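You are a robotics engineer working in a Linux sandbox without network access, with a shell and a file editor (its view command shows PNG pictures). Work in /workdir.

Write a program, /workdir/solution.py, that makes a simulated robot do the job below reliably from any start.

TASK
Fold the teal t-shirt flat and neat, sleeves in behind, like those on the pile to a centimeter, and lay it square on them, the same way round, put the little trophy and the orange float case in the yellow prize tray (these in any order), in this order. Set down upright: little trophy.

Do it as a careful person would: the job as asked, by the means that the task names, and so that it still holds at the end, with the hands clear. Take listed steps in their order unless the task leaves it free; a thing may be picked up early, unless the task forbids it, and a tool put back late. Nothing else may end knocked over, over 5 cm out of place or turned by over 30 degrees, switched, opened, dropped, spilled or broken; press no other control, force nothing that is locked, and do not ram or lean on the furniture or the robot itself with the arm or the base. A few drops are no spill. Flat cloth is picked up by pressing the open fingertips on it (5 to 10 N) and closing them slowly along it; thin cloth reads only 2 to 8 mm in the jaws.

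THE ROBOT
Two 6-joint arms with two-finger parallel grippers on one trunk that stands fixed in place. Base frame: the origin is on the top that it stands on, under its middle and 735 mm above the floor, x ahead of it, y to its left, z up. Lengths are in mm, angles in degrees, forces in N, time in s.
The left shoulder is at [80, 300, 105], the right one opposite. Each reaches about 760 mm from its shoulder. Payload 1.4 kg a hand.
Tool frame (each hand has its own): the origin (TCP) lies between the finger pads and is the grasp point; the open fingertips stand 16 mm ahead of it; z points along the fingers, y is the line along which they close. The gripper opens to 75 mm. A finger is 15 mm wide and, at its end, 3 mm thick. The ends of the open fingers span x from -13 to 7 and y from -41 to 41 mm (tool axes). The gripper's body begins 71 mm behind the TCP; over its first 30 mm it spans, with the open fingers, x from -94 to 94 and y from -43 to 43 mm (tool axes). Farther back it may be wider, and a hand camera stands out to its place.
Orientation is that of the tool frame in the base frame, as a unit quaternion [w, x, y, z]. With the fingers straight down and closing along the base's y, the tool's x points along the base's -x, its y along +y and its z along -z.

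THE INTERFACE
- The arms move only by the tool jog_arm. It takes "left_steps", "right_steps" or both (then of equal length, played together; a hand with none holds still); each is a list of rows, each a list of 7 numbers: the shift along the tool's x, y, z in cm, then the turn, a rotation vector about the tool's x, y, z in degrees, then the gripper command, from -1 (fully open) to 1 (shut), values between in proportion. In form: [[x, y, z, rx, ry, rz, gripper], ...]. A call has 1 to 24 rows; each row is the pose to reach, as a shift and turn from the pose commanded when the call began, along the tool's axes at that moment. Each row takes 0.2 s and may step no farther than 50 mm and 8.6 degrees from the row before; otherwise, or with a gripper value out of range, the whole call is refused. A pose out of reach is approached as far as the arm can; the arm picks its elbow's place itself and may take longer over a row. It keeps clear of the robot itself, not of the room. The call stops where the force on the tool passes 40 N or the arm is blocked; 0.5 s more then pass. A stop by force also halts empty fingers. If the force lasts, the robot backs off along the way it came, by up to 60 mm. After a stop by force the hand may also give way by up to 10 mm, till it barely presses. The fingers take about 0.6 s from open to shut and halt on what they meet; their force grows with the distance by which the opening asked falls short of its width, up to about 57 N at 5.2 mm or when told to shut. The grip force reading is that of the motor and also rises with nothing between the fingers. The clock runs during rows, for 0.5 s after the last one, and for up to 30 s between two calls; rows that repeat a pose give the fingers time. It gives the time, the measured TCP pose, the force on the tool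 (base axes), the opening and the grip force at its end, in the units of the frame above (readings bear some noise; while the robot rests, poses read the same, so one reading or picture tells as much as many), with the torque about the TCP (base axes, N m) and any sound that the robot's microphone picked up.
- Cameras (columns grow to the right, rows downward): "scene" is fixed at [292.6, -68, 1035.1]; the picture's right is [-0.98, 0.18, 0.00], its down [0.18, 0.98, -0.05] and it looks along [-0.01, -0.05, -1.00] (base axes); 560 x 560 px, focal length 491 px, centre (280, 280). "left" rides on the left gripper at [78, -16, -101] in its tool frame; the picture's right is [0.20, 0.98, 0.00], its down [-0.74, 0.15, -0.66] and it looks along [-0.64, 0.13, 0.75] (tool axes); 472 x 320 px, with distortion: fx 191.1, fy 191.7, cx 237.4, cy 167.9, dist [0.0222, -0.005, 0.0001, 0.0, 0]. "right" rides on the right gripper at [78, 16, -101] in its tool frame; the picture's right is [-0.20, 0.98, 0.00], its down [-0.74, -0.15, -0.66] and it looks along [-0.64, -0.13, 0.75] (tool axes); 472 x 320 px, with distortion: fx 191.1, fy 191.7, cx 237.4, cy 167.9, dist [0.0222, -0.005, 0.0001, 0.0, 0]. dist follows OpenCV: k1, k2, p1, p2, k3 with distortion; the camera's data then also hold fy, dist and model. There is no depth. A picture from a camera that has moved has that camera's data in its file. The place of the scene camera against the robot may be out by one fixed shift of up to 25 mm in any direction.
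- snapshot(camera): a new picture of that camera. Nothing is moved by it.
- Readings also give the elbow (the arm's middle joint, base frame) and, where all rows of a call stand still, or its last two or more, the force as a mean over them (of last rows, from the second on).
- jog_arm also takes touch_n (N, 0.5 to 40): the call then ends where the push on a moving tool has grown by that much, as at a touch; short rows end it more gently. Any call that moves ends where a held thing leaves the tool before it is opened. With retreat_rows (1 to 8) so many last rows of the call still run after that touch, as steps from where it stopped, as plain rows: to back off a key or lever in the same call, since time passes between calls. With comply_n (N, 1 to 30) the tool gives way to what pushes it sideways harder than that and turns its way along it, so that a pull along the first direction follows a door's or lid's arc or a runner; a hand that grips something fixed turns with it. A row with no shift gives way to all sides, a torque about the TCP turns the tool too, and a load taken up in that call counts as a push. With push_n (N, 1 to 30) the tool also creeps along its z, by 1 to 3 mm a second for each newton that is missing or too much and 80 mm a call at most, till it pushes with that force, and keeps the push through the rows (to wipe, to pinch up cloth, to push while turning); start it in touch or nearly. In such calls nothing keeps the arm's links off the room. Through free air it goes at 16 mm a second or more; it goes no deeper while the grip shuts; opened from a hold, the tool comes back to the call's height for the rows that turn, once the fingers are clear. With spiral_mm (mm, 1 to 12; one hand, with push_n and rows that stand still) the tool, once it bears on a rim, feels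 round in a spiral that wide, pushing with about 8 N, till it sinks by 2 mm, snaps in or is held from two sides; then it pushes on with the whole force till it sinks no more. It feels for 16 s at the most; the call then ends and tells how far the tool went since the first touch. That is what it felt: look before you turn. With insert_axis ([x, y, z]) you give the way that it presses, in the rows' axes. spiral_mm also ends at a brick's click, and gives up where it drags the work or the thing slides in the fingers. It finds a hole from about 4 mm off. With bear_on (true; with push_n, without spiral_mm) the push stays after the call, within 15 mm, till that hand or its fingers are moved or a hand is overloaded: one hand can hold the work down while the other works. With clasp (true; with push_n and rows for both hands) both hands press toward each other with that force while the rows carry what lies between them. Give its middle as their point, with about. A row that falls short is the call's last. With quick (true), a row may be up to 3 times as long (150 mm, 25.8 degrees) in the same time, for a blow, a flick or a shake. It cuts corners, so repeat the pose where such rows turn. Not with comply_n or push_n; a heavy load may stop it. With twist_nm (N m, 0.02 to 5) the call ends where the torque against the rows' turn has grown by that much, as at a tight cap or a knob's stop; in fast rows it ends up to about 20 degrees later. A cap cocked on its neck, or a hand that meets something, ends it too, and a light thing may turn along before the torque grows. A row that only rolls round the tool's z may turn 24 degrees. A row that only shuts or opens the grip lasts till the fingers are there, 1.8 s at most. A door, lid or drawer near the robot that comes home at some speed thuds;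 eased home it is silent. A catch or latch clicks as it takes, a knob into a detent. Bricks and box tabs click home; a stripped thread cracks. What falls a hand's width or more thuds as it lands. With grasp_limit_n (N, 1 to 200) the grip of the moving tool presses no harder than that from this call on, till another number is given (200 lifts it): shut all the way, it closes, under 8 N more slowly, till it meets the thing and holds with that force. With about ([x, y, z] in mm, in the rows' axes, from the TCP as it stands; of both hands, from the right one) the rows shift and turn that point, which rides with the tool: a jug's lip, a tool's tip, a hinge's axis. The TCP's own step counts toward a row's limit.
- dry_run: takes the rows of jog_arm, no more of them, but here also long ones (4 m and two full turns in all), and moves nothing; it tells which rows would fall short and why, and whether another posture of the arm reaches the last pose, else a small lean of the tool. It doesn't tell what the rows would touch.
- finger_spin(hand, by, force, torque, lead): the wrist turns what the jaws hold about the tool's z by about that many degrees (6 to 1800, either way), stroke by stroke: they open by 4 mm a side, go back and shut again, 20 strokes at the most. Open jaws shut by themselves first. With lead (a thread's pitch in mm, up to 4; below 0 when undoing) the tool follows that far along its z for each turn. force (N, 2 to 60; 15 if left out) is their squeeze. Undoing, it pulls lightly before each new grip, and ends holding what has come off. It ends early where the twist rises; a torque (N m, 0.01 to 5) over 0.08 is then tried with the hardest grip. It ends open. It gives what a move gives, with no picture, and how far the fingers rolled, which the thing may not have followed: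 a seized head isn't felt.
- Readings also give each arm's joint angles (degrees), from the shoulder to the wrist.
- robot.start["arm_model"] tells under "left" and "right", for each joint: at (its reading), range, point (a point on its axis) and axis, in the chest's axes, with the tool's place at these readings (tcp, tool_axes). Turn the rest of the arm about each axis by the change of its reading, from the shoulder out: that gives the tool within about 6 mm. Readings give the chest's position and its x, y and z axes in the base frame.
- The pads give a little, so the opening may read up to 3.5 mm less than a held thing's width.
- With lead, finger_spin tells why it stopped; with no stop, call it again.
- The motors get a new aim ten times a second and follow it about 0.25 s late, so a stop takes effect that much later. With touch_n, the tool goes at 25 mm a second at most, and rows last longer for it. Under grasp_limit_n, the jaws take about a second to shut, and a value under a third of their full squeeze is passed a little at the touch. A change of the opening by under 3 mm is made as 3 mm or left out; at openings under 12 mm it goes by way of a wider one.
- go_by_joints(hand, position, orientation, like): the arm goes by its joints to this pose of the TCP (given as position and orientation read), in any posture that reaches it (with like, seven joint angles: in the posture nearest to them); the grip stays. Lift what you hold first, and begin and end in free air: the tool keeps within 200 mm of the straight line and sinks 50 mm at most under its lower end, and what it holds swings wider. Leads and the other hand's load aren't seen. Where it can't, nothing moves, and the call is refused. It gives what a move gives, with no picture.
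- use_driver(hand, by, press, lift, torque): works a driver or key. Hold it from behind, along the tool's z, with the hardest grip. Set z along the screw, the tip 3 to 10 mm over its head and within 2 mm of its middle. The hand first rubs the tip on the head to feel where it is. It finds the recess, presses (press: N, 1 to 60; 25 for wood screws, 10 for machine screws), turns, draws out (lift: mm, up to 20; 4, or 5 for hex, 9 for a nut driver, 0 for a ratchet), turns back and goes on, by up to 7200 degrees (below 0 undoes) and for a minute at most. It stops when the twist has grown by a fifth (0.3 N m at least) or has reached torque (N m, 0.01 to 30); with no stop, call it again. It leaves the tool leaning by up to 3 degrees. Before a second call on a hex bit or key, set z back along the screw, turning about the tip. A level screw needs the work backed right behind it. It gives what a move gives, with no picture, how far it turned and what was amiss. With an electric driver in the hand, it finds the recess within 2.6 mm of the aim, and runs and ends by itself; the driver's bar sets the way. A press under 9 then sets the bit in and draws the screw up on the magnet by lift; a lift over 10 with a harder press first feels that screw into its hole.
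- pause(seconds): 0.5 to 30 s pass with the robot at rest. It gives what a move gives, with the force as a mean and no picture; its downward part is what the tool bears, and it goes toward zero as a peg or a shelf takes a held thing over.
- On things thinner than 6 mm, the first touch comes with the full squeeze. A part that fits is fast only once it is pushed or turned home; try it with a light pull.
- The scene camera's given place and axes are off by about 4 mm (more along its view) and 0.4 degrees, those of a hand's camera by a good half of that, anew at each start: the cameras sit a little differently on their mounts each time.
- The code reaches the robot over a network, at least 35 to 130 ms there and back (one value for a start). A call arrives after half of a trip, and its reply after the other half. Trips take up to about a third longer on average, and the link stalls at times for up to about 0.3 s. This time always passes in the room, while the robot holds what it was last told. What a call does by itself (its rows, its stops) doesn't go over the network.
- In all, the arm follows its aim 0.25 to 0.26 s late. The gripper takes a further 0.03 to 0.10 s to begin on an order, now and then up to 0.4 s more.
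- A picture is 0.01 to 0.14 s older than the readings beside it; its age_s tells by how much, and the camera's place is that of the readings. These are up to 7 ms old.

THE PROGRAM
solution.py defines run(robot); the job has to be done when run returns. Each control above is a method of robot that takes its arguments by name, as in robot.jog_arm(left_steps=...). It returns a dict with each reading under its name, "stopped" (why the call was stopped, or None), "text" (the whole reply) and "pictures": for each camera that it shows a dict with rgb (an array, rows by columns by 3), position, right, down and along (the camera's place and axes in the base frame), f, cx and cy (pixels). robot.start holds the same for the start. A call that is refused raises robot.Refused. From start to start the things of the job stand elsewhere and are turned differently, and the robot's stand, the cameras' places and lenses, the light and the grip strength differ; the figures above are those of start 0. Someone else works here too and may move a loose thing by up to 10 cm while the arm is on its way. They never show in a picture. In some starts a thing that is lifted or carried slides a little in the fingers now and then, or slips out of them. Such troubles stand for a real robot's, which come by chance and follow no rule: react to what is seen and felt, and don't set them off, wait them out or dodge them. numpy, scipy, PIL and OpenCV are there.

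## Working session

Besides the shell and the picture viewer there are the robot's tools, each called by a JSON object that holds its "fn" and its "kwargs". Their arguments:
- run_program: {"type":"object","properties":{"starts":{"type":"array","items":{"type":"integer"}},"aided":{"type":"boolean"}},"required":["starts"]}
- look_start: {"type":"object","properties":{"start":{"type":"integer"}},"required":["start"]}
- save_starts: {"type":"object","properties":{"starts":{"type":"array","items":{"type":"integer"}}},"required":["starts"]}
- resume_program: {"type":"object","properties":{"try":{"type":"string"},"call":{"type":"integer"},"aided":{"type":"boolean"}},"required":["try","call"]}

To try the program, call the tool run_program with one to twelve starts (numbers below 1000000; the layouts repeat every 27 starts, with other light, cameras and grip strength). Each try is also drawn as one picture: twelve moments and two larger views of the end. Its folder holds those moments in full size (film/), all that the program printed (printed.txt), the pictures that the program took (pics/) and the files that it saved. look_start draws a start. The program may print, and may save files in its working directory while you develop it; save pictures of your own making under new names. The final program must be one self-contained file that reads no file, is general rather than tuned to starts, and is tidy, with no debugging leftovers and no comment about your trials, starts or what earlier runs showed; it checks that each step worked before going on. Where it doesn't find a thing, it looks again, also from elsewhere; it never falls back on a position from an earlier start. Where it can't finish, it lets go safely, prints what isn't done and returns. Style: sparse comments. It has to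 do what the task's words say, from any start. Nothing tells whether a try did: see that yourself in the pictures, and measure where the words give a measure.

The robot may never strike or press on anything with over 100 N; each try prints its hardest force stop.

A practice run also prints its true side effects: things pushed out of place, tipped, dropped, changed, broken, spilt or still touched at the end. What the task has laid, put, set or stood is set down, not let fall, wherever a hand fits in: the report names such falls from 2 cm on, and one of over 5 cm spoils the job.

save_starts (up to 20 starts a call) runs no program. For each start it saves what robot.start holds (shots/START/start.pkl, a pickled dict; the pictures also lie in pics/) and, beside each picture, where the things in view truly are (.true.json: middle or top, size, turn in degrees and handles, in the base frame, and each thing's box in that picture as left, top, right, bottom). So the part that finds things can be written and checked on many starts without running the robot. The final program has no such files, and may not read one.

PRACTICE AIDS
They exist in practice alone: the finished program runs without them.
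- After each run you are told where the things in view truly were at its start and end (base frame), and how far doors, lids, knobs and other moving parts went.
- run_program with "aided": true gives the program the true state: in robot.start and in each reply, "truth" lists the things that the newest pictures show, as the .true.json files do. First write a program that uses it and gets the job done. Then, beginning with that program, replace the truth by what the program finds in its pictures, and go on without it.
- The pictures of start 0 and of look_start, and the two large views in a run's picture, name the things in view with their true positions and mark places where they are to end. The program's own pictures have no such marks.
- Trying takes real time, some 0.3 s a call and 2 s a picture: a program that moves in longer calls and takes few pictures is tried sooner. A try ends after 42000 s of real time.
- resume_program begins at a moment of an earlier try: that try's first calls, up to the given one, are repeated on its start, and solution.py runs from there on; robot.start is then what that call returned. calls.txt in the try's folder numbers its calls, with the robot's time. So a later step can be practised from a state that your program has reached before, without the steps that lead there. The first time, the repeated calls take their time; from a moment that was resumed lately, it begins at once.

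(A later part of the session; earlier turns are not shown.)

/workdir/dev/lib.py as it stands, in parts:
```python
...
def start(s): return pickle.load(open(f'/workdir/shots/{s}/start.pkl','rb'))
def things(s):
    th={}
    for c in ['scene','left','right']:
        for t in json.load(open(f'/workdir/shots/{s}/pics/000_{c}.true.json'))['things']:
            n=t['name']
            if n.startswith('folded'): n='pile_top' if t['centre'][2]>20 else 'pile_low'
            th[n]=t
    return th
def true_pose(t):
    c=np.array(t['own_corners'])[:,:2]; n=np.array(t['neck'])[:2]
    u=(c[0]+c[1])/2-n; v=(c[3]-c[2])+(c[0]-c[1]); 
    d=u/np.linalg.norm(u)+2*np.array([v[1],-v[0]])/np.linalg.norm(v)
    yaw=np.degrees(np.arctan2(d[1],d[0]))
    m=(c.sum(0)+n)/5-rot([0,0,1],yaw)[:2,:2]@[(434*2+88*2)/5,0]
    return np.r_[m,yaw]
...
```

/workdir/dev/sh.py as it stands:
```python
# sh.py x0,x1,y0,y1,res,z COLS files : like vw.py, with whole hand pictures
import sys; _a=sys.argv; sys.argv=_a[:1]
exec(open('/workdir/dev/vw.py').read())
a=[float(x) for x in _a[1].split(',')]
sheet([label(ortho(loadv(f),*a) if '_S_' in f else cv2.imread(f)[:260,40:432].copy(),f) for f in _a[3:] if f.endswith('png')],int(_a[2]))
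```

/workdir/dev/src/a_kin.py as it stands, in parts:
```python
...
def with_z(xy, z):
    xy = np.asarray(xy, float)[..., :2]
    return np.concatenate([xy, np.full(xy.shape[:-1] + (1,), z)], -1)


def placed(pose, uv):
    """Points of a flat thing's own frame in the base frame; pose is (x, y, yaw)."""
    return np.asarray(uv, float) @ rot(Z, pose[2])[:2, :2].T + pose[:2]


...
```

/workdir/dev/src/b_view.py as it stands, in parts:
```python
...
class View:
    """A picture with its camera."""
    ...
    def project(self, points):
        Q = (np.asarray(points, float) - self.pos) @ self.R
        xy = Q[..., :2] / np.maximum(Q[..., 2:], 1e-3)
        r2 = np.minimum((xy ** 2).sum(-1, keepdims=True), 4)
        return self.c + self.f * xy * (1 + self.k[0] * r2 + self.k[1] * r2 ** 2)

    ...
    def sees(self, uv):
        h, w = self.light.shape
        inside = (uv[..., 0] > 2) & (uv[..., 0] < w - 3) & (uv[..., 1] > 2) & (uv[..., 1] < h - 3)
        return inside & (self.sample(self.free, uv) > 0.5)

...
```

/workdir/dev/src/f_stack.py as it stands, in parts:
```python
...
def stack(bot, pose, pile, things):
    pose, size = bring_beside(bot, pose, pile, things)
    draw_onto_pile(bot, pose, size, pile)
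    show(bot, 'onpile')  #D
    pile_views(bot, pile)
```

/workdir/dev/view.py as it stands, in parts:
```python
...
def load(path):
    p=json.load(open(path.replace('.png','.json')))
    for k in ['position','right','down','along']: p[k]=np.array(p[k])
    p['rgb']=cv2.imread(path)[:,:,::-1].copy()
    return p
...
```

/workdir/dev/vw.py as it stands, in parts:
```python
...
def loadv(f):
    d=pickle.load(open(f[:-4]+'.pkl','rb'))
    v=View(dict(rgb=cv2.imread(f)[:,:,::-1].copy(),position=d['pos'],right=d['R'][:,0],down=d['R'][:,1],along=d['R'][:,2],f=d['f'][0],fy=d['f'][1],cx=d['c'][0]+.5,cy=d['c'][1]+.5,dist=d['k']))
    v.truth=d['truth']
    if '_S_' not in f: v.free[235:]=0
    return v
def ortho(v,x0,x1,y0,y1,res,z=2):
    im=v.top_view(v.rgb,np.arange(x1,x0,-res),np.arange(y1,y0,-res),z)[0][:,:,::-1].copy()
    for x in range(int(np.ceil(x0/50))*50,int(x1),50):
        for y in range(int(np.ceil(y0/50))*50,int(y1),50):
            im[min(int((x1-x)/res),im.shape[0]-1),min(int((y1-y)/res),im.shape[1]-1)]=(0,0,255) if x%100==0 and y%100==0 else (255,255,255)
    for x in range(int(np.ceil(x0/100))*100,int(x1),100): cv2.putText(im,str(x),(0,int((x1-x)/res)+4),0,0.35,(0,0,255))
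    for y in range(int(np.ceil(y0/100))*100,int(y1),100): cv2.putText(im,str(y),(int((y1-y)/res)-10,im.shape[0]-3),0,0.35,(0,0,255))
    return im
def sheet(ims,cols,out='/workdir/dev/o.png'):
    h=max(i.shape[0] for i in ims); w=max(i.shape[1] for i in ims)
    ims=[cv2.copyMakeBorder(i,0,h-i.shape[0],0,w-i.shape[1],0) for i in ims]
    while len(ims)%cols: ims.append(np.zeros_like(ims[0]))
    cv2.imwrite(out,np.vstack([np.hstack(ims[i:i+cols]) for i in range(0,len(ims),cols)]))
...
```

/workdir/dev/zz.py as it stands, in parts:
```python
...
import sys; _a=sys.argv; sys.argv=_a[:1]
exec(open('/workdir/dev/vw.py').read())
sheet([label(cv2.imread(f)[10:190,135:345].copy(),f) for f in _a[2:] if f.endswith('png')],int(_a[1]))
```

```bash
cd /workdir; ls runs/022_start22/v/*.png | xargs -n1 basename | tr '\n' ' '; grep -v ' t=\|pic ' runs/022_start22/log.txt | cut -c1-260 | sed -n '1,70p' | grep -v "^\[.*track"; python3 dev/sh.py 150,650,-200,500,2,10 4 runs/022_start22/v/{1[6-9],2[0-6]}_S*.png
```

```text
01_S_survey.png 02_l_first.png 03_l_pile.png 04_l_pile.png 05_l_pile.png 06_S_held.png 07_l_held.png 08_r_held.png 09_S_flap.png 10_S_held.png 11_r_held.png 12_l_held.png 13_S_held.png 14_S_held.png 15_S_flap.png 16_S_halfheld.png 17_S_packet.png 18_S_packet.png 19_S_packet.png 20_S_packet.png 21_S_packet.png 22_S_packet.png 23_S_packet.png 24_S_laid.png 25_l_laid.png 26_S_onpile.png 27_l_pile.png 28_l_pile.png 29_l_pile.png 30_S_survey.png 31_r_close_trophy.png 32_r_low.png 33_r_lifted.png 34_r_close_tray.png 35_r_close_trophy.png 36_S_survey.png 37_r_close_case.png 38_r_low.png 39_r_lifted.png 40_r_close_tray.png 41_r_close_case.png 42_S_survey.png [70] cal [  3.8  -2.3 -12.    0.1  -0.2   0.1] [ 0.   0.1 -0.   0.3  0.   0.1  0.   0.   0.   0.3  0.5  0.   4.5  0.1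 -0.7  0.1 -0.2 -0.   0.2  1.8  1.4  0.2  0.1 -0.1] [ 0.8  0.1 -0.1 -0.2  3.2 -4.3  0.   0.   0.   0.5  0.5  0.   0.2  4.2 -1.5 -0.1 -0.6  0.1 
[88] goal [ 75. -55.   0.] 5.142272877384761
[280] gaps [2.4, 1.8]
[280] grips [102.1 239.4] [436.7 144.7] tilt 38.00000000000001
[416] held [88.2  nan  nan  nan  nan  nan 91.5 91.1 90.9 88.3 84.9  nan] [np.float64(-40.39952725253103), np.float64(39.08773142211945)] dict_values([np.float64(-39.37645971946165), np.float64(33.2530387480445)])
[452] flap {'centre': [284.0, -73.0, 5.0], 'top_z': 33.0, 'own_corners': [[515.0, -10.0, 16.0], [512.0, -208.0, 2.0], [163.0, -295.0, 2.0], [182.0, -85.0, 14.0]], 'lies_open': 0.78, 'neck': [84.0, -39.0, 2.0]}
[452] fold 1 [92.8 94.7 94.3 93.2 91.6 91.  91.6 90.8 88.5 86.2 79.  74.9]
[452] goal [75. 55.  0.] 5.731813905493475
[632] gaps [1.8, 1.8]
[632] grips [102.2 238.3] [434.8 144.5] tilt 38.00000000000001
[725] held [  nan  86.5   nan   nan   nan   nan  99.5 101.3 102.5 103.  102.3  99.7] [np.float64(-41.24369033255822), np.float64(44.32872638678898)] dict_values([np.float64(-38.261026783743176), np.float64(33.52855763028373)])
[752] held [ nan  nan  nan  nan  nan  nan 93.3 95.3 95.5 95.7 95.6 95.8] [np.float64(-40.8498421859379), np.float64(30.811792706211634)] dict_values([np.float64(-38.261026783743176), np.float64(12.155830889743982)])
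[772] held [ nan  nan  nan  nan  nan  nan 90.6 91.3 91.3 91.  90.9 89.1] [np.float64(-39.89888519708627), np.float64(21.17113460970297)] dict_values([np.float64(-38.261026783743176), np.float64(3.8046326813947786)])
[802] flap {'centre': [309.0, 55.0, 7.0], 'top_z': 30.0, 'own_corners': [[517.0, 104.0, 17.0], [534.0, 75.0, 8.0], [201.0, 87.0, 19.0], [215.0, -8.0, 13.0]], 'lies_open': 0.53, 'neck': [110.0, 17.0, 2.0]}
[803] fold -1 [-80.4 -84.2 -87.3 -89.1 -91.3 -93.9 -96.  -96.9 -97.  -97.1 -97.1 -95.7]
[869] gaps [2.4, 2.7]
[869] grips [29.2 71.8] [ 29.  -61.3]
[947] halfheld {'centre': [452.0, 87.0, 13.0], 'top_z': 47.0, 'own_corners': [[536.0, 104.0, 8.0], [555.0, 77.0, 8.0], [446.0, 136.0, 12.0], [477.0, 54.0, 13.0]], 'lies_open': 0.27, 'neck': [551.0, 114.0, 24.0]}
[977] packet {'centre': [451.0, 87.0, 13.0], 'top_z': 39.0, 'own_corners': [[536.0, 104.0, 9.0], [555.0, 78.0, 8.0], [445.0, 136.0, 13.0], [476.0, 54.0, 13.0]], 'lies_open': 0.27, 'neck': [554.0, 115.0, 8.0]}
[977] packet [462.1  86.5 191.1] [221.5 196.6] to go 174.90343422170713 [ 8.3 -2.6]
[990] shove left [462.1  86.5 191.1] [300.   40.  191.1] level 7.700712759016152 tilt 4.500000000000009
[1037] packet {'centre': [293.0, 42.0, 12.0], 'top_z': 38.0, 'own_corners': [[379.0, 58.0, 9.0], [398.0, 33.0, 8.0], [289.0, 90.0, 13.0], [319.0, 8.0, 13.0]], 'lies_open': 0.27, 'neck': [396.0, 69.0, 8.0]}
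[1037] packet [302.6  41.3 190.6] [216.7 195.9] to go 175.41329798557194 [-155.1  -31. ]
[1049] shove left [302.6  41.3 190.6] [300.  40.   6.] level 8.723629665594702 tilt 0.0
[1130] packet {'centre': [295.0, 41.0, 12.0], 'top_z': 38.0, 'own_corners': [[204.0, 42.0, 9.0], [192.0, 72.0, 8.0], [290.0, -1.0, 12.0], [277.0, 75.0, 11.0]], 'lies_open': 0.27, 'neck': [190.0, 33.0, 16.0]}
[1130] packet [287.4  42.   -1.4] [219.6 195.3] to go 7.4060679528869855 [-170.1  -28.7]
[1140] shove left [287.4  42.   -1.4] [453.6  88.3   6. ] level 7.958195598915786 tilt 3.7500000000000244
[1181] packet {'centre': [458.0, 90.0, 12.0], 'top_z': 38.0, 'own_corners': [[371.0, 64.0, 9.0], [351.0, 89.0, 8.0], [466.0, 48.0, 12.0], [431.0, 118.0, 12.0]], 'lies_open': 0.27, 'neck': [361.0, 52.0, 17.0]}
[1181] packet [450.8  87.4  15.9] [218.5 195.9] to go -9.886781706464177 [-2.8 -0.6]
[1189] shove left [450.8  87.4  15.9] [453.6  88.3   6. ] level 8.463076404974318 tilt 3.0000000000000444
[1217] packet {'centre': [464.0, 94.0, 12.0], 'top_z': 38.0, 'own_corners': [[373.0, 89.0, 9.0], [359.0, 119.0, 8.0], [460.0, 51.0, 12.0], [444.0, 127.0, 11.0]], 'lies_open': 0.27, 'neck': [359.0, 79.0, 15.0]}
[1217] packet [456.7  93.4   2.3] [218.  195.9] to go 3.749962505900953 [3.6 4.8]
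[1228] shove left [456.7  93.4   2.3] [453.6  88.3   6. ] level 8.164812072795433 tilt 2.6249999999999942
[1259] packet {'centre': [460.0, 92.0, 12.0], 'top_z': 38.0, 'own_corners': [[372.0, 76.0, 9.0], [354.0, 103.0, 8.0], [463.0, 49.0, 12.0], [436.0, 123.0, 12.0]], 'lies_open': 0.28, 'neck': [359.0, 65.0, 15.0]}
[1259] packet [453.   90.6   9.5] [216.8 196.7] to go -3.4749233582641637 [-0.3  2.3]
[1268] shove left [453.   90.6   9.5] [453.6  88.3   6. ] level 7.071064053486875 tilt 3.0000000000000444
[1293] packet {'centre': [460.0, 92.0, 12.0], 'top_z': 38.0, 'own_corners': [[370.0, 80.0, 9.0], [354.0, 109.0, 8.0], [460.0, 48.0, 12.0], [439.0, 124.0, 12.0]], 'lies_open': 0.27, 'neck': [357.0, 70.0, 14.0]}
[1293] packet [453.5  90.    6.1] [218.3 196. ] to go -0.1382228513035102 [0.1 1.8]
[1302] edge down [ 4.2 91.3] 4.644690924671725
[1321] gap 6.0
[1364] laid {'centre': [441.0, 304.0, 52.0], 'top_z': 77.0, 'own_corners': [[352.0, 287.0, 53.0], [343.0, 323.0, 45.0], [439.0, 257.0, 54.0], [419.0, 335.0, 60.0]], 'lies_open': 0.25, 'neck': [340.0, 287.0, 47.0]}
[1366] laid [ 4.9 69.7]
[1384] onpile {'centre': [442.0, 304.0, 52.0], 'top_z': 76.0, 'own_corners': [[352.0, 286.0, 52.0], [343.0, 323.0, 45.0], [439.0, 256.0, 54.0], [419.0, 333.0, 60.0]], 'lies_open': 0.25, 'neck': [340.0, 285.0, 46.0]}
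[1401] grip little trophy level 1.1165420188062392 gap 43.8 tilt 0.0
[1409] set [ 1.2  0.6 20.3] 27.9
[1424] grip orange float case level 2.890994573579313 gap 40.8 tilt 27.999999999999996
[1436] set [ 0.7 -1.4  6.6] 33.6
```

View /workdir/dev/o.png

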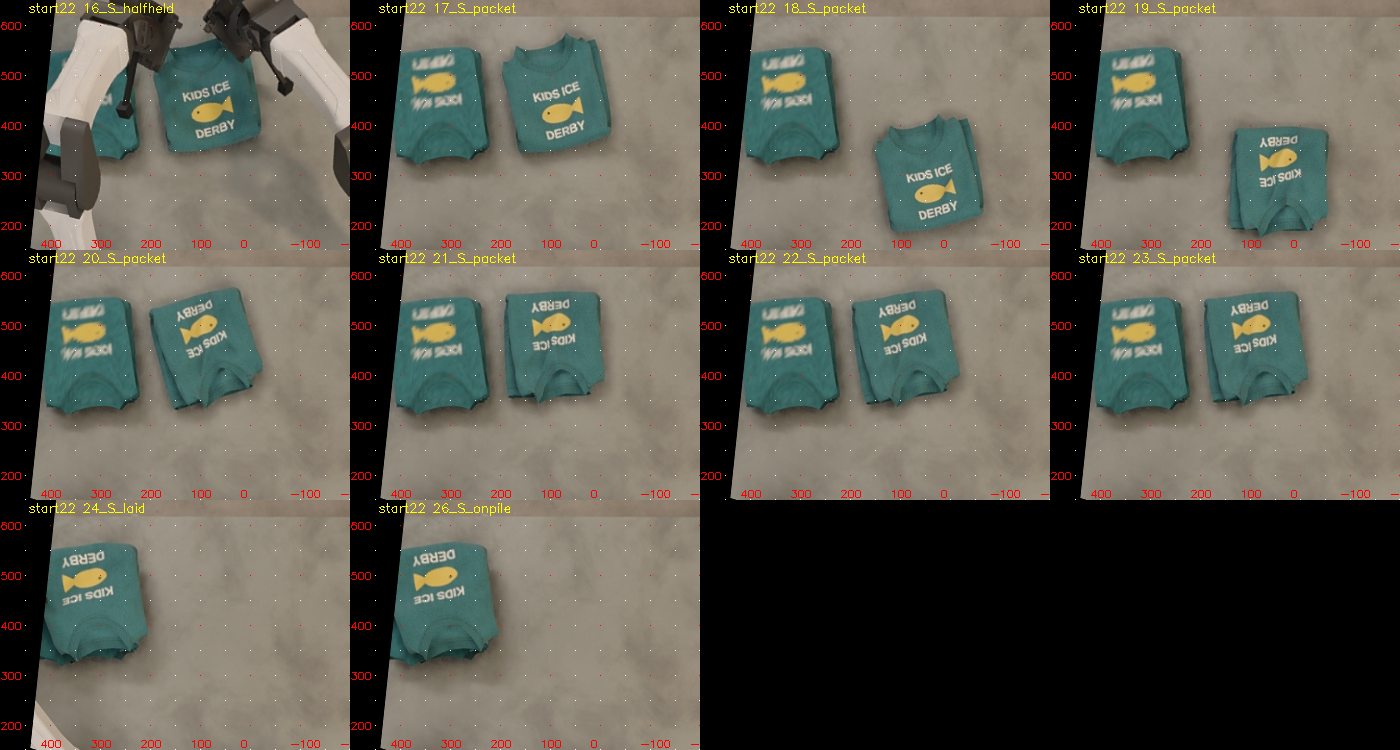

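```bash
cd /workdir; cat > /tmp/pl.py <<'E'
import pickle,glob,sys,numpy as np
np.set_printoptions(precision=1,suppress=True,linewidth=200)
for r in sys.argv[1:]:
    last=None
    for f in sorted(glob.glob(f'/workdir/runs/{r}/v/*.pkl')):
        d=pickle.load(open(f,'rb'))
        row=[np.r_[t['centre'],t['yaw']] for t in d['truth'] or [] if t['name'].startswith('folded')]
        if row and str(row)!=last: print(r,f.split('/')[-1][:-4].ljust(14),*row); last=str(row)
E
python3 /tmp/pl.py 022_start22 015_start21; grep -A14 'edge down' runs/022_start22/log.txt | cut -c1-170; python3 dev/sh.py 150,650,-200,500,2,10 3 runs/022_start22/v/{03,04,05,27,28,29}_l*.png
```

```text
022_start22 01_S_survey    [429. 322.  31.  96.] [429. 315.  10.  93.]
022_start22 06_S_held      [429. 315.  10.  93.] [429. 322.  31.  96.]
022_start22 09_S_flap      [429. 322.  31.  96.] [429. 315.  10.  93.]
022_start22 10_S_held      [429. 315.  10.  93.] [429. 322.  31.  96.]
022_start22 15_S_flap      [429. 322.  31.  96.] [429. 315.  10.  93.]
022_start22 16_S_halfheld  [429. 315.  10.  93.] [429. 322.  31.  96.]
022_start22 17_S_packet    [429. 322.  31.  96.] [429. 315.  10.  93.]
022_start22 24_S_laid      [427. 339.  31.  98.] [428. 317.  10.  93.]
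015_start21 01_l_shoved    [433. 402.  10. 103.] [431. 411.  31. 106.]
015_start21 02_S_turned    [431. 411.  31. 106.] [433. 402.  10. 103.]
015_start21 03_l_shoved    [433. 402.  10. 103.] [431. 411.  31. 106.]
015_start21 04_S_beside    [431. 411.  31. 106.] [433. 402.  10. 103.]
015_start21 05_l_onedown   [433. 402.  10. 103.] [431. 411.  31. 106.]
015_start21 07_r_a         [431. 411.  31. 106.] [433. 402.  10. 103.]
015_start21 11_l_laid      [430. 415.  31. 107.] [433. 402.  10. 103.]
[1302] edge down [ 4.2 91.3] 4.644690924671725
[1321]  t=200.4 l aim=[451.8 162.3   4.6] d=[-3.1  6.5  0.2] dr=[0.5 0.6 0.3] F=[-2.1  2.5  6. ] gap=6.0 gf=6.7 
[1321] gap 6.0
[1349]  t=203.4 l aim=[433.9 332.6 100. ] d=[ 0.1 -0.1 -1. ] dr=[ 0.4 -1.  -0. ] F=[-1.5 -0.8  0.2] gap=5.7 gf=6.5 
[1362]  t=204.9 l aim=[427.2 396.2  56. ] d=[-0.7 -4.4  2.7] dr=[-0.6 -0.6  0.3] F=[-0.4 -0.5  1.4] gap=6.0 gf=6.2 
[1364] pic v/24_S_laid
[1364] laid {'centre': [441.0, 304.0, 52.0], 'top_z': 77.0, 'own_corners': [[352.0, 287.0, 53.0], [343.0, 323.0, 45.0], [439.0, 257.0, 54.0], [419.0, 335.0, 60.0]], 'lies
[1366] pic v/25_l_laid
[1366] laid [ 4.9 69.7]
[1381]  t=207.2 l aim=[424.1 426.1 116. ] d=[ 1.2 -1.  -5.1] dr=[  3.9 -11.4  -0.1] F=[-1.3 -3.2 -3.9] gap=24.0 gf=0.1 
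[1383]  t=208.6 l aim=[185. 485. 205.] d=[ 1.3 -0.6 -0.2] dr=[-0.3 -0.1 -0.6] F=[4.4 2.7 7.3] gap=24.0 gf=0.1 
[1384] pic v/26_S_onpile
[1384] onpile {'centre': [442.0, 304.0, 52.0], 'top_z': 76.0, 'own_corners': [[352.0, 286.0, 52.0], [343.0, 323.0, 45.0], [439.0, 256.0, 54.0], [419.0, 333.0, 60.0]], 'li
[1385]  t=210.1 l aim=[424.  369.7 130. ] d=[ 1.2 -1.2 -0.7] dr=[ 0.1 -0.4 -0. ] F=[-1.4  0.1  1.1] gap=24.0 gf=0.0 
[1386] pic v/27_l_pile
```

View /workdir/dev/o.png

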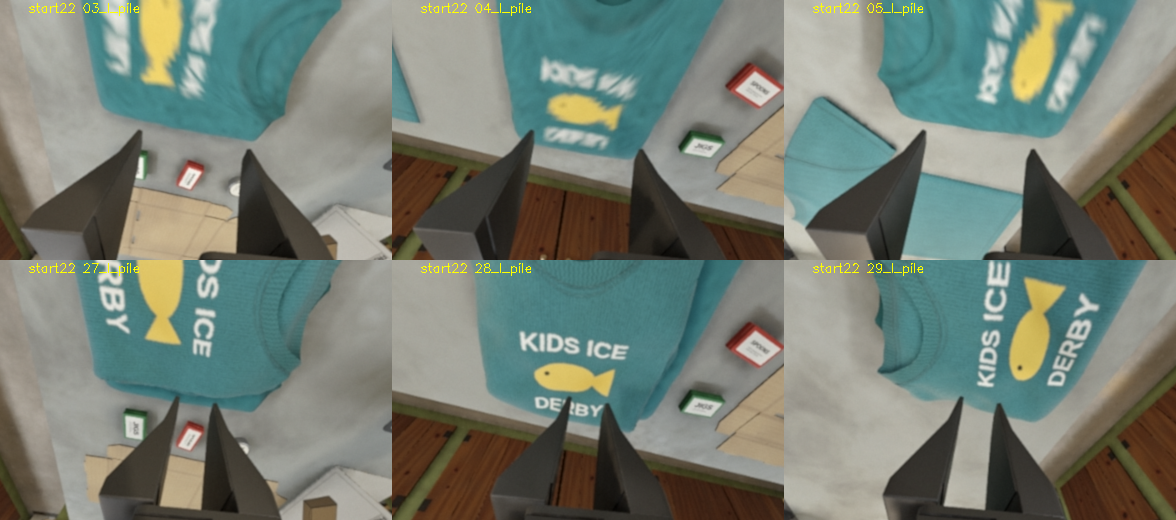

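```bash
cd /workdir; tail -5 runs/022_start0/solution.py | grep VAR | cut -c1-900; for s in 0 2 6 7 9 12 16 20 25 26; do echo "== $s"; grep -h 'goal\|track\|held \[\|fold ' runs/022_start$s/log.txt | sed 's/np.float64//g; s/dict_values//; s/\(\.[0-9]\)[0-9]*/\1/g; s/^\[[0-9]*\] //; s/  */ /g' | awk '/^track/{printf "T%s ", substr($0,7,index($0,"]")-6); next}{print ""; printf "%s ", $0}' | sed 's/\.[0-9]//g; s/\. / /g; s/ nan//g'| cut -c1-200; echo; done
```

```text
VAR={601.1: 'dict(hem=(20,34,14),roll=60)', 487.7: 'dict(hem=(20,34,14),roll=60)', 585.9: 'dict(hem=(20,34,14),roll=60)', 672.9: 'dict(hem=(20,34,14),roll=60)', 506.7: 'dict(hem=(20,34,14),roll=60)', 641.1: 'dict(hem=(20,34,14),roll=80,top=56)', 490.9: 'dict(top=56)', 588.1: 'dict(top=56)'}
== 0

goal [75 55 0.] 5 T[74 52 -1] T[80 45 -1] T[82 44 -1] 
held [ 96 96 96 96 97 97 97 96 92] [(-36), (35)] ([(-38), (32)]) T[84 43 -0] 
held [ 90 90 91 91 91 91 90 88 86] [(-46), (25)] ([(-47), (22)]) T[83 42 -0] 
fold -1 [-89 -91 -92 -92 -92 -92 -93 -93 -93 -94 -94 -91 ] 
goal [ 75 -55 0.] 5 T[ 80 -50 0 ] T[ 86 -42 -0] T[ 89 -36 -2] 
held [ 95 96 97 98 100 99 95 92] [(-37), (46)] ([(-39), (32)]) T[ 92 -38 -3] 
held [ 90 89 89 89 89 86 85 87] [(-43), (26)] ([(-46), (25)]) T[ 80 -47 0] 
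fold 1 [ 89 100 100 96 93 90 88 87 85 81 74 74] 

== 2

goal [ 75 -55 0.] 6 T[ 77 -58 2] T[ 83 -32 -0] T[ 84 -32 -0 ] 
held [ 85 84 84] [(-37), (29)] ([(-38), (30)]) T[ 78 -46 1] 
fold 1 [ 78 100 98 95 93 91 90 87 84 76 78 78] 
goal [75 55 0.] 5 T[77 54 0] T[87 49 0] T[102 40 -3] 
held [nan] [(-52), (-7)] ([(-39), (30)]) T[93 34 3] 
fold -1 [ -74 -76 -76 -81 -86 -90 -92 -95 -100 -101 -103] 

== 6

goal [ 75 -55 0.] 5 T[ 75 -54 -0] T[ 78 -45 -0] T[ 80 -41 -1] 
held [88 90 90 90 85] [(-40), (34)] ([(-39), (34)]) T[ 77 -46 -0] 
fold 1 [92 94 94 93 93 93 94 94 92 88 82 77] 
goal [75 50 0.] 7 T[80 54 -1] T[90 38 0] T[90 29 3] 
held [ 85 87 90 92 95 98 100 101 101] [(-41), (49)] ([(-38), (33)]) T[94 26 4] 
held [ 84 85 87 88 89 90 90 89] [(-38), (23)] ([(-38), (13)]) T[94 23 5] 
fold -1 [-77 -81 -83 -85 -86 -88 -89 -90 -91 -93 -94 -92] 

== 7

goal [ 75 -55 0.] 6 T[ 75 -54 0] T[ 82 -38 -1 ] T[ 84 -31 -1] 
held [ 84 84 84 85 85 85 85 87 91] [(-44), (29)] ([(-38), (29)]) T[ 81 -43 -0] 
fold 1 [91 96 94 93 92 91 92 92 90 89 90 91] 
goal [75 55 0.] 5 T[81 54 -0] T[102 26 4] T[111 16 7] 
held [ 88 102 96] [(-41), (51)] ([(-37), (35)]) T[114 19 7] 
held [ 84] [(-37), (19)] ([(-37), (20)]) T[120 17 7] 
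fold -1 [-79 -77 -79 -77 -74 -75 -78] 

== 9

goal [75 55 0.] 5 T[75 53 -1] T[87 43 -1] T[91 39 -0] 
held [88 90 94 94 95 95 94 91] [(-39), (38)] ([(-39), (32)]) T[93 37 0] 
held [88 89 90 91 91 90 89 86] [(-40), (30)] ([(-39), (26)]) T[94 36 0] 
fold -1 [-88 -91 -92 -92 -91 -92 -92 -92 -94 -95 -94 -90 ] 
goal [ 75 -55 0.] 5 T[ 77 -54 0] T[ 84 -41 -1] T[ 89 -33 -3] 
held [ 83 85 96 98 99 99 98 101] [(-39), (45)] ([(-38), (34)]) T[ 95 -26 -7] 
held [ 93 96 96 96 95 96] [(-39), (35)] ([(-38), (18)]) T[102 -19 -11] 
held [83 91 93 94 93 91 91] [(-40), (28)] ([(-38), (9)]) T[ 98 -18 -11] 
fold 1 [84 86 87 88 89 91 93 95 95 94 94 93] 

== 12

goal [ 75 -55 0.] 5 T[ 74 -55 -0] T[ 76 -47 -0] T[ 81 -36 -2] 
held [ 83] [(-45), (31)] ([(-38), (30)]) T[ 77 -46 -0] 
fold 1 [90 91 90 89 88 86 86 86 79 78 77 76] 
goal [75 55 0.] 5 T[80 57 -1] T[100 37 -0] T[97 22 4] 
held [ 85 87 92 97 102 105 109 110 113] [(-41), (55)] ([(-37), (32)]) T[99 22 4] 
held [ 84 88 90 90 91 92] [(-35), (9)] ([(-37), (8)]) T[112 20 5] 
fold -1 [-81 -83 -84 -77 -85 -89 -91 -92 -94 -95 -95 -95] 

== 16

goal [ 75 -55 0.] 5 T[ 76 -52 -1] T[ 83 -32 -3] T[ 89 -37 -4] 
held [ 89 88 88 84 83 86] [(-32), (42)] ([(-38), (30)]) T[ 81 -41 -2] 
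fold 1 [86 96 95 92 88 85 82 73 75] 
goal [75 55 0.] 5 T[80 58 -3] T[97 46 -4] T[107 34 2 ] 
held [ 86 91 95 99 102 105 108 110 111 114] [(-39), (69)] ([(-37), (29)]) T[119 21 10] 
held [ 84 87 90 93 95 97 98 100] [(-40), (55)] ([(-37), (5)]) T[143 9 21] 
held [ 84 87 90 92 93 95] [(-39), (48)] ([(-37), (-12)]) T[131 5 21] 
fold -1 [ -80 -85 -87 -90 -92 -95 -97 -99 -100] 

== 20

goal [75 55 0.] 5 T[75 52 -0] T[88 35 0] T[98 25 3] 
held [ 90 91 92 94 96 97 97 98] [(-43), (44)] ([(-38), (32)]) T[106 19 6] 
held [ 88 89 90 90 91 92 93 91] [(-41), (34)] ([(-38), (20)]) T[105 19 6] 
fold -1 [-87 -89 -89 -89 -90 -91 -91 -92 -93 -95 -96 -93] 
goal [ 75 -55 0.] 5 T[ 78 -55 0] T[ 89 -36 -3] T[ 92 -26 -5] 
held [ 87 86 84 84 88] [(-44), (32)] ([(-38), (31)]) T[ 79 -44 -1] 
fold 1 [ 87 109 105 101 96 91 88 84 79 77] 

== 25

goal [ 80 -60 0.] 3 T[ 81 -58 0] T[ 87 -48 0] T[ 88 -43 0] 
held [ 87 87 86 86 87 88 88 85] [(-41), (29)] ([(-37), (31)]) T[ 87 -51 1] 
fold 1 [96 96 96 94 93 93 94 94 93 89 80] 
goal [75 55 0.] 5 T[81 56 -1] T[92 47 0] T[92 35 3] 
held [ 87 89 92 94 96 97 99 102 103 103] [(-48), (43)] ([(-38), (33)]) T[102 32 4] 
held [ 84 84 85 86 87 88 88 88 88 88] [(-44), (16)] ([(-38), (10)]) T[101 28 5] 
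fold -1 [-85 -86 -88 -88 -90 -91 -91 -91 -93 -93 -92 -90] 

== 26

goal [80 45 0.] 9 T[80 43 -1] T[90 23 -0 ] T[99 24 2] 
held [ 92 92 91 89 87 100 111] [(-30), (51)] ([(-37), (30)]) T[105 22 4] 
held [89 89 89] [(-36), (13)] ([(-37), (9)]) T[96 23 1] 
fold -1 [ -93 -90 -85 -79 -73 -79] 
goal [ 75 -55 0.] 5 T[ 80 -54 0] T[ 98 -42 -3] T[108 -30 -8] 
held [ 91 93 94 94 92 105 89] [(-40), (54)] ([(-38), (31)]) T[108 -17 -15] 
held [ 90 91 93 94 99 115 94] [(-37), (49)] ([(-38), (7)]) T[107 0 -25 ] 
held [ 93 94 95 98 102 115 99] [(-34), (38)] ([(-38), (-16)]) T[102 6 -25 ] 
fold 1 [ 78 85 89 92 94 95 96 97 96 112 112] 
```

```bash
cd /workdir; ls runs/022_*/v/*miss*.png | tr '\n' ' '; python3 dev/sh.py 20,560,-250,200,2,6 4 runs/022_start0/v/{15_S_flap,16_r_miss,19_r_miss,20_S_survey}.png runs/022_start9/v/*_S_flap.png runs/022_start6/v/*_S_flap.png runs/022_start25/v/*_S_flap.png runs/022_start7/v/*_S_flap.png
```

```text
runs/022_start0/v/16_r_miss.png runs/022_start0/v/17_r_miss.png runs/022_start0/v/18_r_miss.png runs/022_start0/v/19_r_miss.png runs/022_start12/v/10_l_miss.png runs/022_start20/v/15_l_miss.png runs/022_start20/v/16_r_miss.png runs/022_start26/v/17_r_miss.png runs/022_start26/v/18_r_miss.png runs/022_start26/v/19_r_miss.png runs/022_start26/v/20_r_miss.png runs/022_start7/v/10_l_miss.png runs/022_start7/v/16_l_miss.png 
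```

View /workdir/dev/o.png

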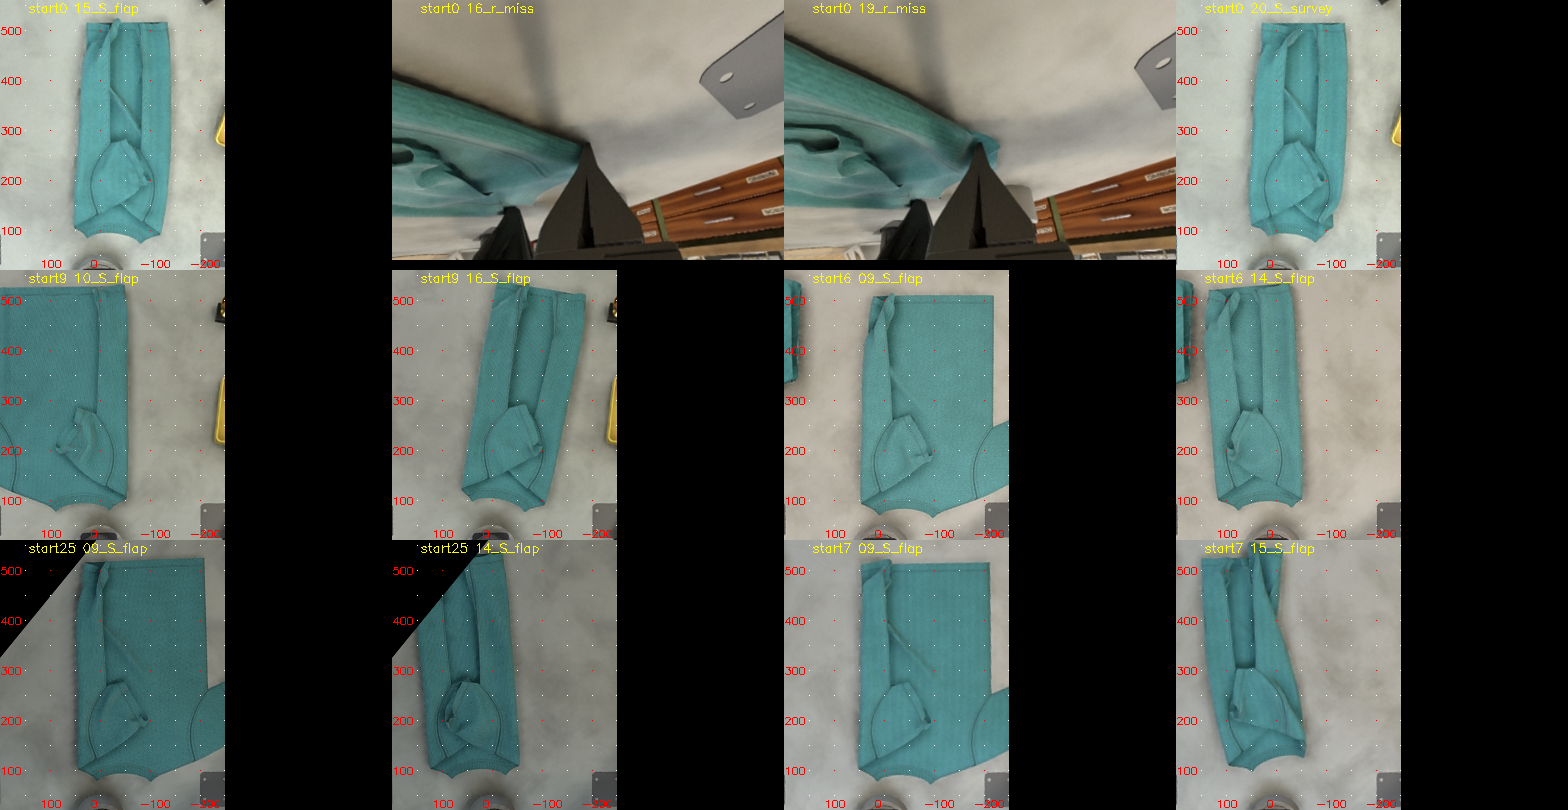

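```bash
cd /workdir; cat dev/lib.py | head -40; cat > /tmp/cov.py <<'E'
exec(open('/workdir/dev/lib.py').read())
for n in range(40):
    st=start(n); v=View(st['pictures']['scene']); th=things(n)
    pile=[t for t in json.load(open(glob.glob(f'/workdir/shots/{n}/pics/*scene*.true.json')[0]))] if 0 else None
    def frac(pose,hu,hv):
        g=np.stack(np.meshgrid(np.linspace(-hu,hu,12),np.linspace(-hv,hv,12)),-1).reshape(-1,2)
        return v.sees(v.project(with_z(placed(np.array(pose,float),g),10))).mean()
    p=th.get('folded teal t-shirt')
    s=f"{n:2d} cam {np.round(v.pos)} f{v.f[0]:.0f} strip {frac([343,0,0],225,100):.2f} stripL {frac([293,55,0],225,100):.2f} room {frac([300,40,0],150,150):.2f}"
    if p:
        pile=np.r_[p['centre'][:2],p['yaw']-90]
        s+=f" pile {np.round(pile)} {frac(pile,120,100):.2f} beside {frac(np.r_[placed(pile,[0,-235]),pile[2]],120,100):.2f}"
    for k in ('yellow prize tray','little trophy','orange float case'):
        s+=' '+(f"{frac(np.r_[th[k]['centre'][:2],0],40,40):.1f}" if k in th else '---')
    print(s)
E
python3 /tmp/cov.py
```

```text
import pickle, json, glob, os, sys, time
for _f in sorted(glob.glob('/workdir/dev/src/*.py')): exec(open(_f).read())
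np.set_printoptions(precision=1,suppress=True,linewidth=200)
def start(s): return pickle.load(open(f'/workdir/shots/{s}/start.pkl','rb'))
def things(s):
    th={}
    for c in ['scene','left','right']:
        for t in json.load(open(f'/workdir/shots/{s}/pics/000_{c}.true.json'))['things']:
            n=t['name']
            if n.startswith('folded'): n='pile_top' if t['centre'][2]>20 else 'pile_low'
            th[n]=t
    return th
def true_pose(t):
    c=np.array(t['own_corners'])[:,:2]; n=np.array(t['neck'])[:2]
    u=(c[0]+c[1])/2-n; v=(c[3]-c[2])+(c[0]-c[1]); 
    d=u/np.linalg.norm(u)+2*np.array([v[1],-v[0]])/np.linalg.norm(v)
    yaw=np.degrees(np.arctan2(d[1],d[0]))
    m=(c.sum(0)+n)/5-rot([0,0,1],yaw)[:2,:2]@[(434*2+88*2)/5,0]
    return np.r_[m,yaw]
def loadpic(path):
    p=json.load(open(path.replace('.png','.json')))
    p['rgb']=cv2.imread(path)[:,:,::-1].copy()
    return p
 0 cam [ 293.  -68. 1035.] f491 strip 1.00 stripL 1.00 room 1.00 1.0 1.0 1.0
 1 cam [ 290.  -85. 1085.] f446 strip 1.00 stripL 1.00 room 1.00 1.0 1.0 1.0
 2 cam [527. 165. 951.] f601 strip 1.00 stripL 0.99 room 1.00 1.0 1.0 1.0
 3 cam [ 121. -138. 1070.] f495 strip 1.00 stripL 1.00 room 1.00 1.0 1.0 1.0
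 4 cam [ 161. -417.  971.] f634 strip 1.00 stripL 1.00 room 1.00 1.0 1.0 1.0
 5 cam [ 438.  -78. 1059.] f576 strip 0.98 stripL 0.99 room 1.00 1.0 1.0 1.0
 6 cam [ 287. -265. 1087.] f618 strip 1.00 stripL 1.00 room 1.00 1.0 1.0 1.0
 7 cam [ 356.  -90. 1088.] f488 strip 1.00 stripL 1.00 room 1.00 1.0 1.0 1.0
 8 cam [ 334. -275. 1090.] f637 strip 1.00 stripL 1.00 room 1.00 1.0 1.0 1.0
 9 cam [ 12. -52. 976.] f659 strip 1.00 stripL 1.00 room 1.00 1.0 1.0 1.0
10 cam [ 721.  213. 1250.] f769 strip 1.00 stripL 1.00 room 1.00 1.0 1.0 1.0
11 cam [360. 181. 961.] f742 strip 1.00 stripL 0.95 room 0.88 1.0 1.0 1.0
12 cam [ 468. -116. 1073.] f586 strip 0.97 stripL 0.98 room 1.00 1.0 1.0 1.0
13 cam [ 192.   -9. 1065.] f567 strip 1.00 stripL 0.98 room 1.00 1.0 1.0 1.0
14 cam [ 330. -116. 1072.] f492 strip 1.00 stripL 1.00 room 1.00 1.0 1.0 1.0
15 cam [ 231.   -5. 1072.] f460 strip 1.00 stripL 1.00 room 1.00 1.0 1.0 1.0
16 cam [481.  39. 998.] f673 strip 0.85 stripL 0.85 room 0.90 1.0 1.0 1.0
17 cam [111. 147. 949.] f582 strip 1.00 stripL 1.00 room 1.00 1.0 1.0 1.0
18 cam [ 635. -126. 1012.] f592 strip 1.00 stripL 1.00 room 1.00 1.0 1.0 1.0
19 cam [329. 185. 955.] f734 strip 1.00 stripL 1.00 room 1.00 1.0 1.0 1.0
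20 cam [274. 181. 945.] f507 strip 1.00 stripL 1.00 room 1.00 1.0 1.0 1.0
21 cam [115. -27. 973.] f644 strip 1.00 stripL 1.00 room 1.00 1.0 1.0 1.0
22 cam [  48.   19. 1024.] f588 strip 1.00 stripL 1.00 room 1.00 1.0 1.0 1.0
23 cam [308. 224. 963.] f752 strip 1.00 stripL 0.94 room 0.83 1.0 1.0 1.0
24 cam [580.  84. 949.] f564 strip 0.98 stripL 0.98 room 1.00 1.0 1.0 1.0
25 cam [486. 106. 989.] f612 strip 0.91 stripL 0.89 room 0.92 1.0 1.0 1.0
26 cam [143. 184. 960.] f641 strip 1.00 stripL 1.00 room 1.00 1.0 1.0 1.0
27 cam [ 254.   48. 1018.] f576 strip 1.00 stripL 1.00 room 1.00 1.0 1.0 1.0
28 cam [ 221. -332. 1069.] f626 strip 1.00 stripL 1.00 room 1.00 1.0 1.0 1.0
29 cam [534.  83. 968.] f573 strip 1.00 stripL 1.00 room 1.00 1.0 1.0 1.0
30 cam [ 410. -102. 1073.] f630 strip 0.86 stripL 0.83 room 0.90 1.0 1.0 1.0
31 cam [ 412.  -31. 1030.] f513 strip 1.00 stripL 1.00 room 1.00 1.0 1.0 1.0
32 cam [  41.  112. 1005.] f564 strip 1.00 stripL 1.00 room 1.00 1.0 1.0 1.0
33 cam [ 213. -300. 1073.] f675 strip 1.00 stripL 1.00 room 1.00 1.0 1.0 1.0
34 cam [ 100. -308. 1043.] f613 strip 1.00 stripL 1.00 room 1.00 1.0 1.0 1.0
35 cam [  72. -210. 1054.] f538 strip 1.00 stripL 1.00 room 1.00 1.0 1.0 1.0
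36 cam [ 200.   -7. 1020.] f564 strip 1.00 stripL 1.00 room 1.00 1.0 1.0 1.0
37 cam [178.  53. 980.] f593 strip 1.00 stripL 1.00 room 1.00 1.0 1.0 1.0
38 cam [346. 184. 960.] f769 strip 1.00 stripL 0.94 room 0.85 1.0 1.0 1.0
39 cam [ 536. -298. 1051.] f611 strip 1.00 stripL 1.00 room 1.00 1.0 1.0 1.0
```

```bash
cd /workdir; cat > /tmp/cov.py <<'E'
exec(open('/workdir/dev/lib.py').read())
for n in range(40):
    st=start(n); v=View(st['pictures']['scene']); th=things(n)
    def frac(pose,hu,hv):
        g=np.stack(np.meshgrid(np.linspace(-hu,hu,12),np.linspace(-hv,hv,12)),-1).reshape(-1,2)
        return v.sees(v.project(with_z(placed(np.array(pose,float),g),10))).mean()
    p=th.get('pile_top'); s=f'{n:2d}'
    if p:
        pile=np.r_[p['centre'][:2],p['yaw']-90]
        s+=f" pile {np.round(pile)} {frac(pile,120,100):.2f} beside {frac(np.r_[placed(pile,[0,-235]),pile[2]],120,100):.2f}"
    if n<27:
      for k in ('yellow prize tray','little trophy','orange float case'):
        s+=' '+str(np.round(np.r_[th[k]['centre'][:2],th[k]['yaw']]).astype(int))
      s+=' shirt '+str(np.round(true_pose(th['teal t-shirt'])).astype(int))
    print(s)
E
python3 /tmp/cov.py
```

```text
 0 pile [414. 431.   7.] 0.51 beside 1.00 [ 319 -295   68] [ 573 -215  122] [ 505 -306  144] shirt [152  27   1]
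 1 pile [444. 287.  -6.] 1.00 beside 1.00 [ 287 -437   79] [ 446 -376  111] [ 530 -442 -148] shirt [ 221 -118    0]
 2 pile [340. 391.  16.] 0.12 beside 0.76 [ 361 -326   91] [ 511 -269  -44] [ 493 -370  -48] shirt [177 -11  -2]
 3 pile [328. 306.   6.] 1.00 beside 1.00 [ 283 -436   79] [ 447 -472 -104] [ 411 -371  102] shirt [ 153 -110    0]
 4 pile [464. 398.   4.] 1.00 beside 1.00 [ 326 -326   91] [ 447 -241   66] [ 494 -390  125] shirt [183 -20   1]
 5 pile [336. 343.  -7.] 0.51 beside 1.00 [ 223 -402  106] [ 477 -285  128] [ 490 -402  153] shirt [103 -60   0]
 6 pile [430. 260.  -2.] 1.00 beside 1.00 [ 349 -459   40] [ 559 -314 -123] [ 453 -336 -160] shirt [ 153 -110    0]
 7 pile [482. 328. -22.] 0.96 beside 1.00 [ 376 -390   80] [ 521 -291   59] [ 518 -419  113] shirt [203 -60   0]
 8 pile [432. 340.  -6.] 0.97 beside 1.00 [ 329 -391   82] [ 452 -261   55] [ 553 -437  -86] shirt [160 -67   0]
 9 pile [442. 454.   7.] 0.33 beside 1.00 [ 273 -283   84] [ 473 -248   82] [ 562 -311  149] shirt [170  32   0]
10 pile [346. 392.   7.] 0.33 beside 0.94 [ 319 -345  103] [ 541 -260   75] [ 484 -341  -83] shirt [144 -21   1]
11 pile [409. 376. -13.] 0.00 beside 0.53 [ 329 -350   88] [ 404 -265   91] [ 528 -273 -147] shirt [135 -21   1]
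12 pile [352. 287.   6.] 0.47 beside 0.99 [ 312 -472   95] [ 511 -324  -59] [ 525 -456   95] shirt [ 141 -121    1]
13 pile [383. 281.  -6.] 0.99 beside 1.00 [ 265 -459   89] [ 445 -415  154] [ 520 -470  -55] shirt [ 150 -116    0]
14 pile [345. 338.   4.] 0.97 beside 1.00 [ 239 -419   85] [ 369 -313  -45] [ 508 -315  -89] shirt [179 -62   0]
15 pile [396. 266.  16.] 1.00 beside 1.00 [ 196 -431   87] [ 478 -362   72] [ 377 -485 -107] shirt [ 111 -121    0]
16 pile [287. 323.  -1.] 0.17 beside 0.94 [ 270 -409   95] [ 422 -282  106] [ 503 -276   30] shirt [153 -60   0]
17 pile [398. 437.  10.] 0.32 beside 0.99 [ 230 -303   98] [ 392 -277  141] [ 493 -213   75] shirt [90 34  0]
18 pile [322. 330.  11.] 0.28 beside 1.00 [ 242 -403  106] [ 436 -314 -127] [ 496 -420   12] shirt [103 -60   0]
19 pile [418. 436.  -2.] 0.00 beside 0.50 [ 295 -324   88] [ 418 -235  -44] [ 537 -214  116] shirt [203  40   0]
20 pile [514. 445.  -2.] 0.22 beside 1.00 [ 350 -281   88] [ 464 -251   54] [ 537 -281 -127] shirt [166  28   1]
21 pile [431. 411.  16.] 0.65 beside 1.00 [ 274 -295   70] [ 449 -319   80] [ 452 -225   92] shirt [153  40   0]
22 pile [429. 322.   6.] 0.91 beside 1.00 [ 340 -401   94] [ 410 -284  -33] [ 563 -421  -57] shirt [153 -60   0]
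23 pile [378. 389.  17.] 0.00 beside 0.39 [ 270 -369   97] [ 444 -355  144] [ 529 -338  -40] shirt [103 -10   0]
24 pile [367. 381.  -1.] 0.21 beside 0.92 [ 292 -375   90] [ 467 -254   14] [ 482 -381  121] shirt [142 -10   0]
25 pile [286. 328.   9.] 0.15 beside 0.86 [ 233 -408   84] [ 387 -324   96] [ 515 -294  125] shirt [103 -60   0]
26 pile [430. 357.  17.] 0.43 beside 0.85 [ 224 -353   90] [ 398 -285  104] [ 523 -210   91] shirt [132 -17   0]
27 pile [414. 431.   7.] 0.49 beside 1.00
28 pile [444. 287.  -6.] 1.00 beside 1.00
29 pile [340. 391.  16.] 0.30 beside 0.86
30 pile [328. 306.   6.] 0.11 beside 0.80
31 pile [464. 398.   4.] 0.45 beside 1.00
32 pile [336. 343.  -7.] 0.89 beside 1.00
33 pile [430. 260.  -2.] 1.00 beside 1.00
34 pile [482. 328. -22.] 0.99 beside 1.00
35 pile [432. 340.  -6.] 1.00 beside 1.00
36 pile [442. 454.   7.] 0.31 beside 0.98
37 pile [346. 392.   7.] 0.66 beside 1.00
38 pile [409. 376. -13.] 0.00 beside 0.50
39 pile [352. 287.   6.] 1.00 beside 1.00
```

```bash
cd /workdir; python3 dev/sh.py 20,560,-250,200,2,6 4 runs/022_start25/v/*_[lr]_held.png runs/022_start9/v/*_[lr]_held.png
```

```text
(no output)
```

View /workdir/dev/o.png

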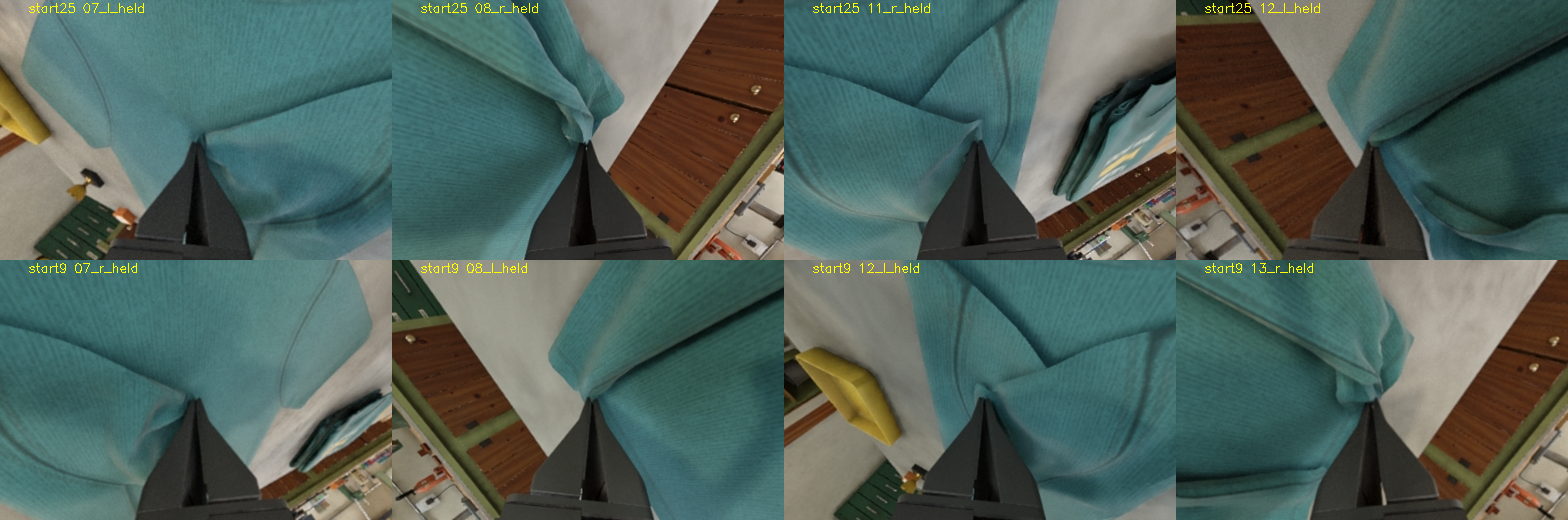

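```bash
cd /workdir
cat > /tmp/v1.py <<'E'
import sys; _a=sys.argv; sys.argv=_a[:1]
exec(open('/workdir/dev/vw.py').read())
ims=[]
for s in [0,2,3,5,6,9,11,15,16,17,20,25]:
    v=loadv(f'/workdir/runs/022_start{s}/v/01_S_survey.png') if os.path.exists(f'/workdir/runs/022_start{s}') else View(start(s)['pictures']['scene'])
    im=ortho(v,100,660,-760,-130,2.2,10); cv2.putText(im,str(s),(30,12),0,.45,(0,255,255)); ims.append(im)
sheet(ims,4)
E
python3 /tmp/v1.py; python3 - <<'E'
import json
print({t['name'] for s in range(40) for c in ('scene','left','right') for t in json.load(open(f'/workdir/shots/{s}/pics/000_{c}.true.json'))['things']})
E
```

```text
{'flat box front wall', 'derby tray', 'orange float case', 'teal t-shirt', 'flat box left front ear', 'sinker tin', 'yellow prize tray', 'little trophy', 'flat box left lid wing', 'flat box wall top', 'folded teal t-shirt', 'flat box', 'flat box left back ear', 'flat box inner wall', 'jig case', 'flat box back wall', 'flat box left side', 'spoon case'}
```

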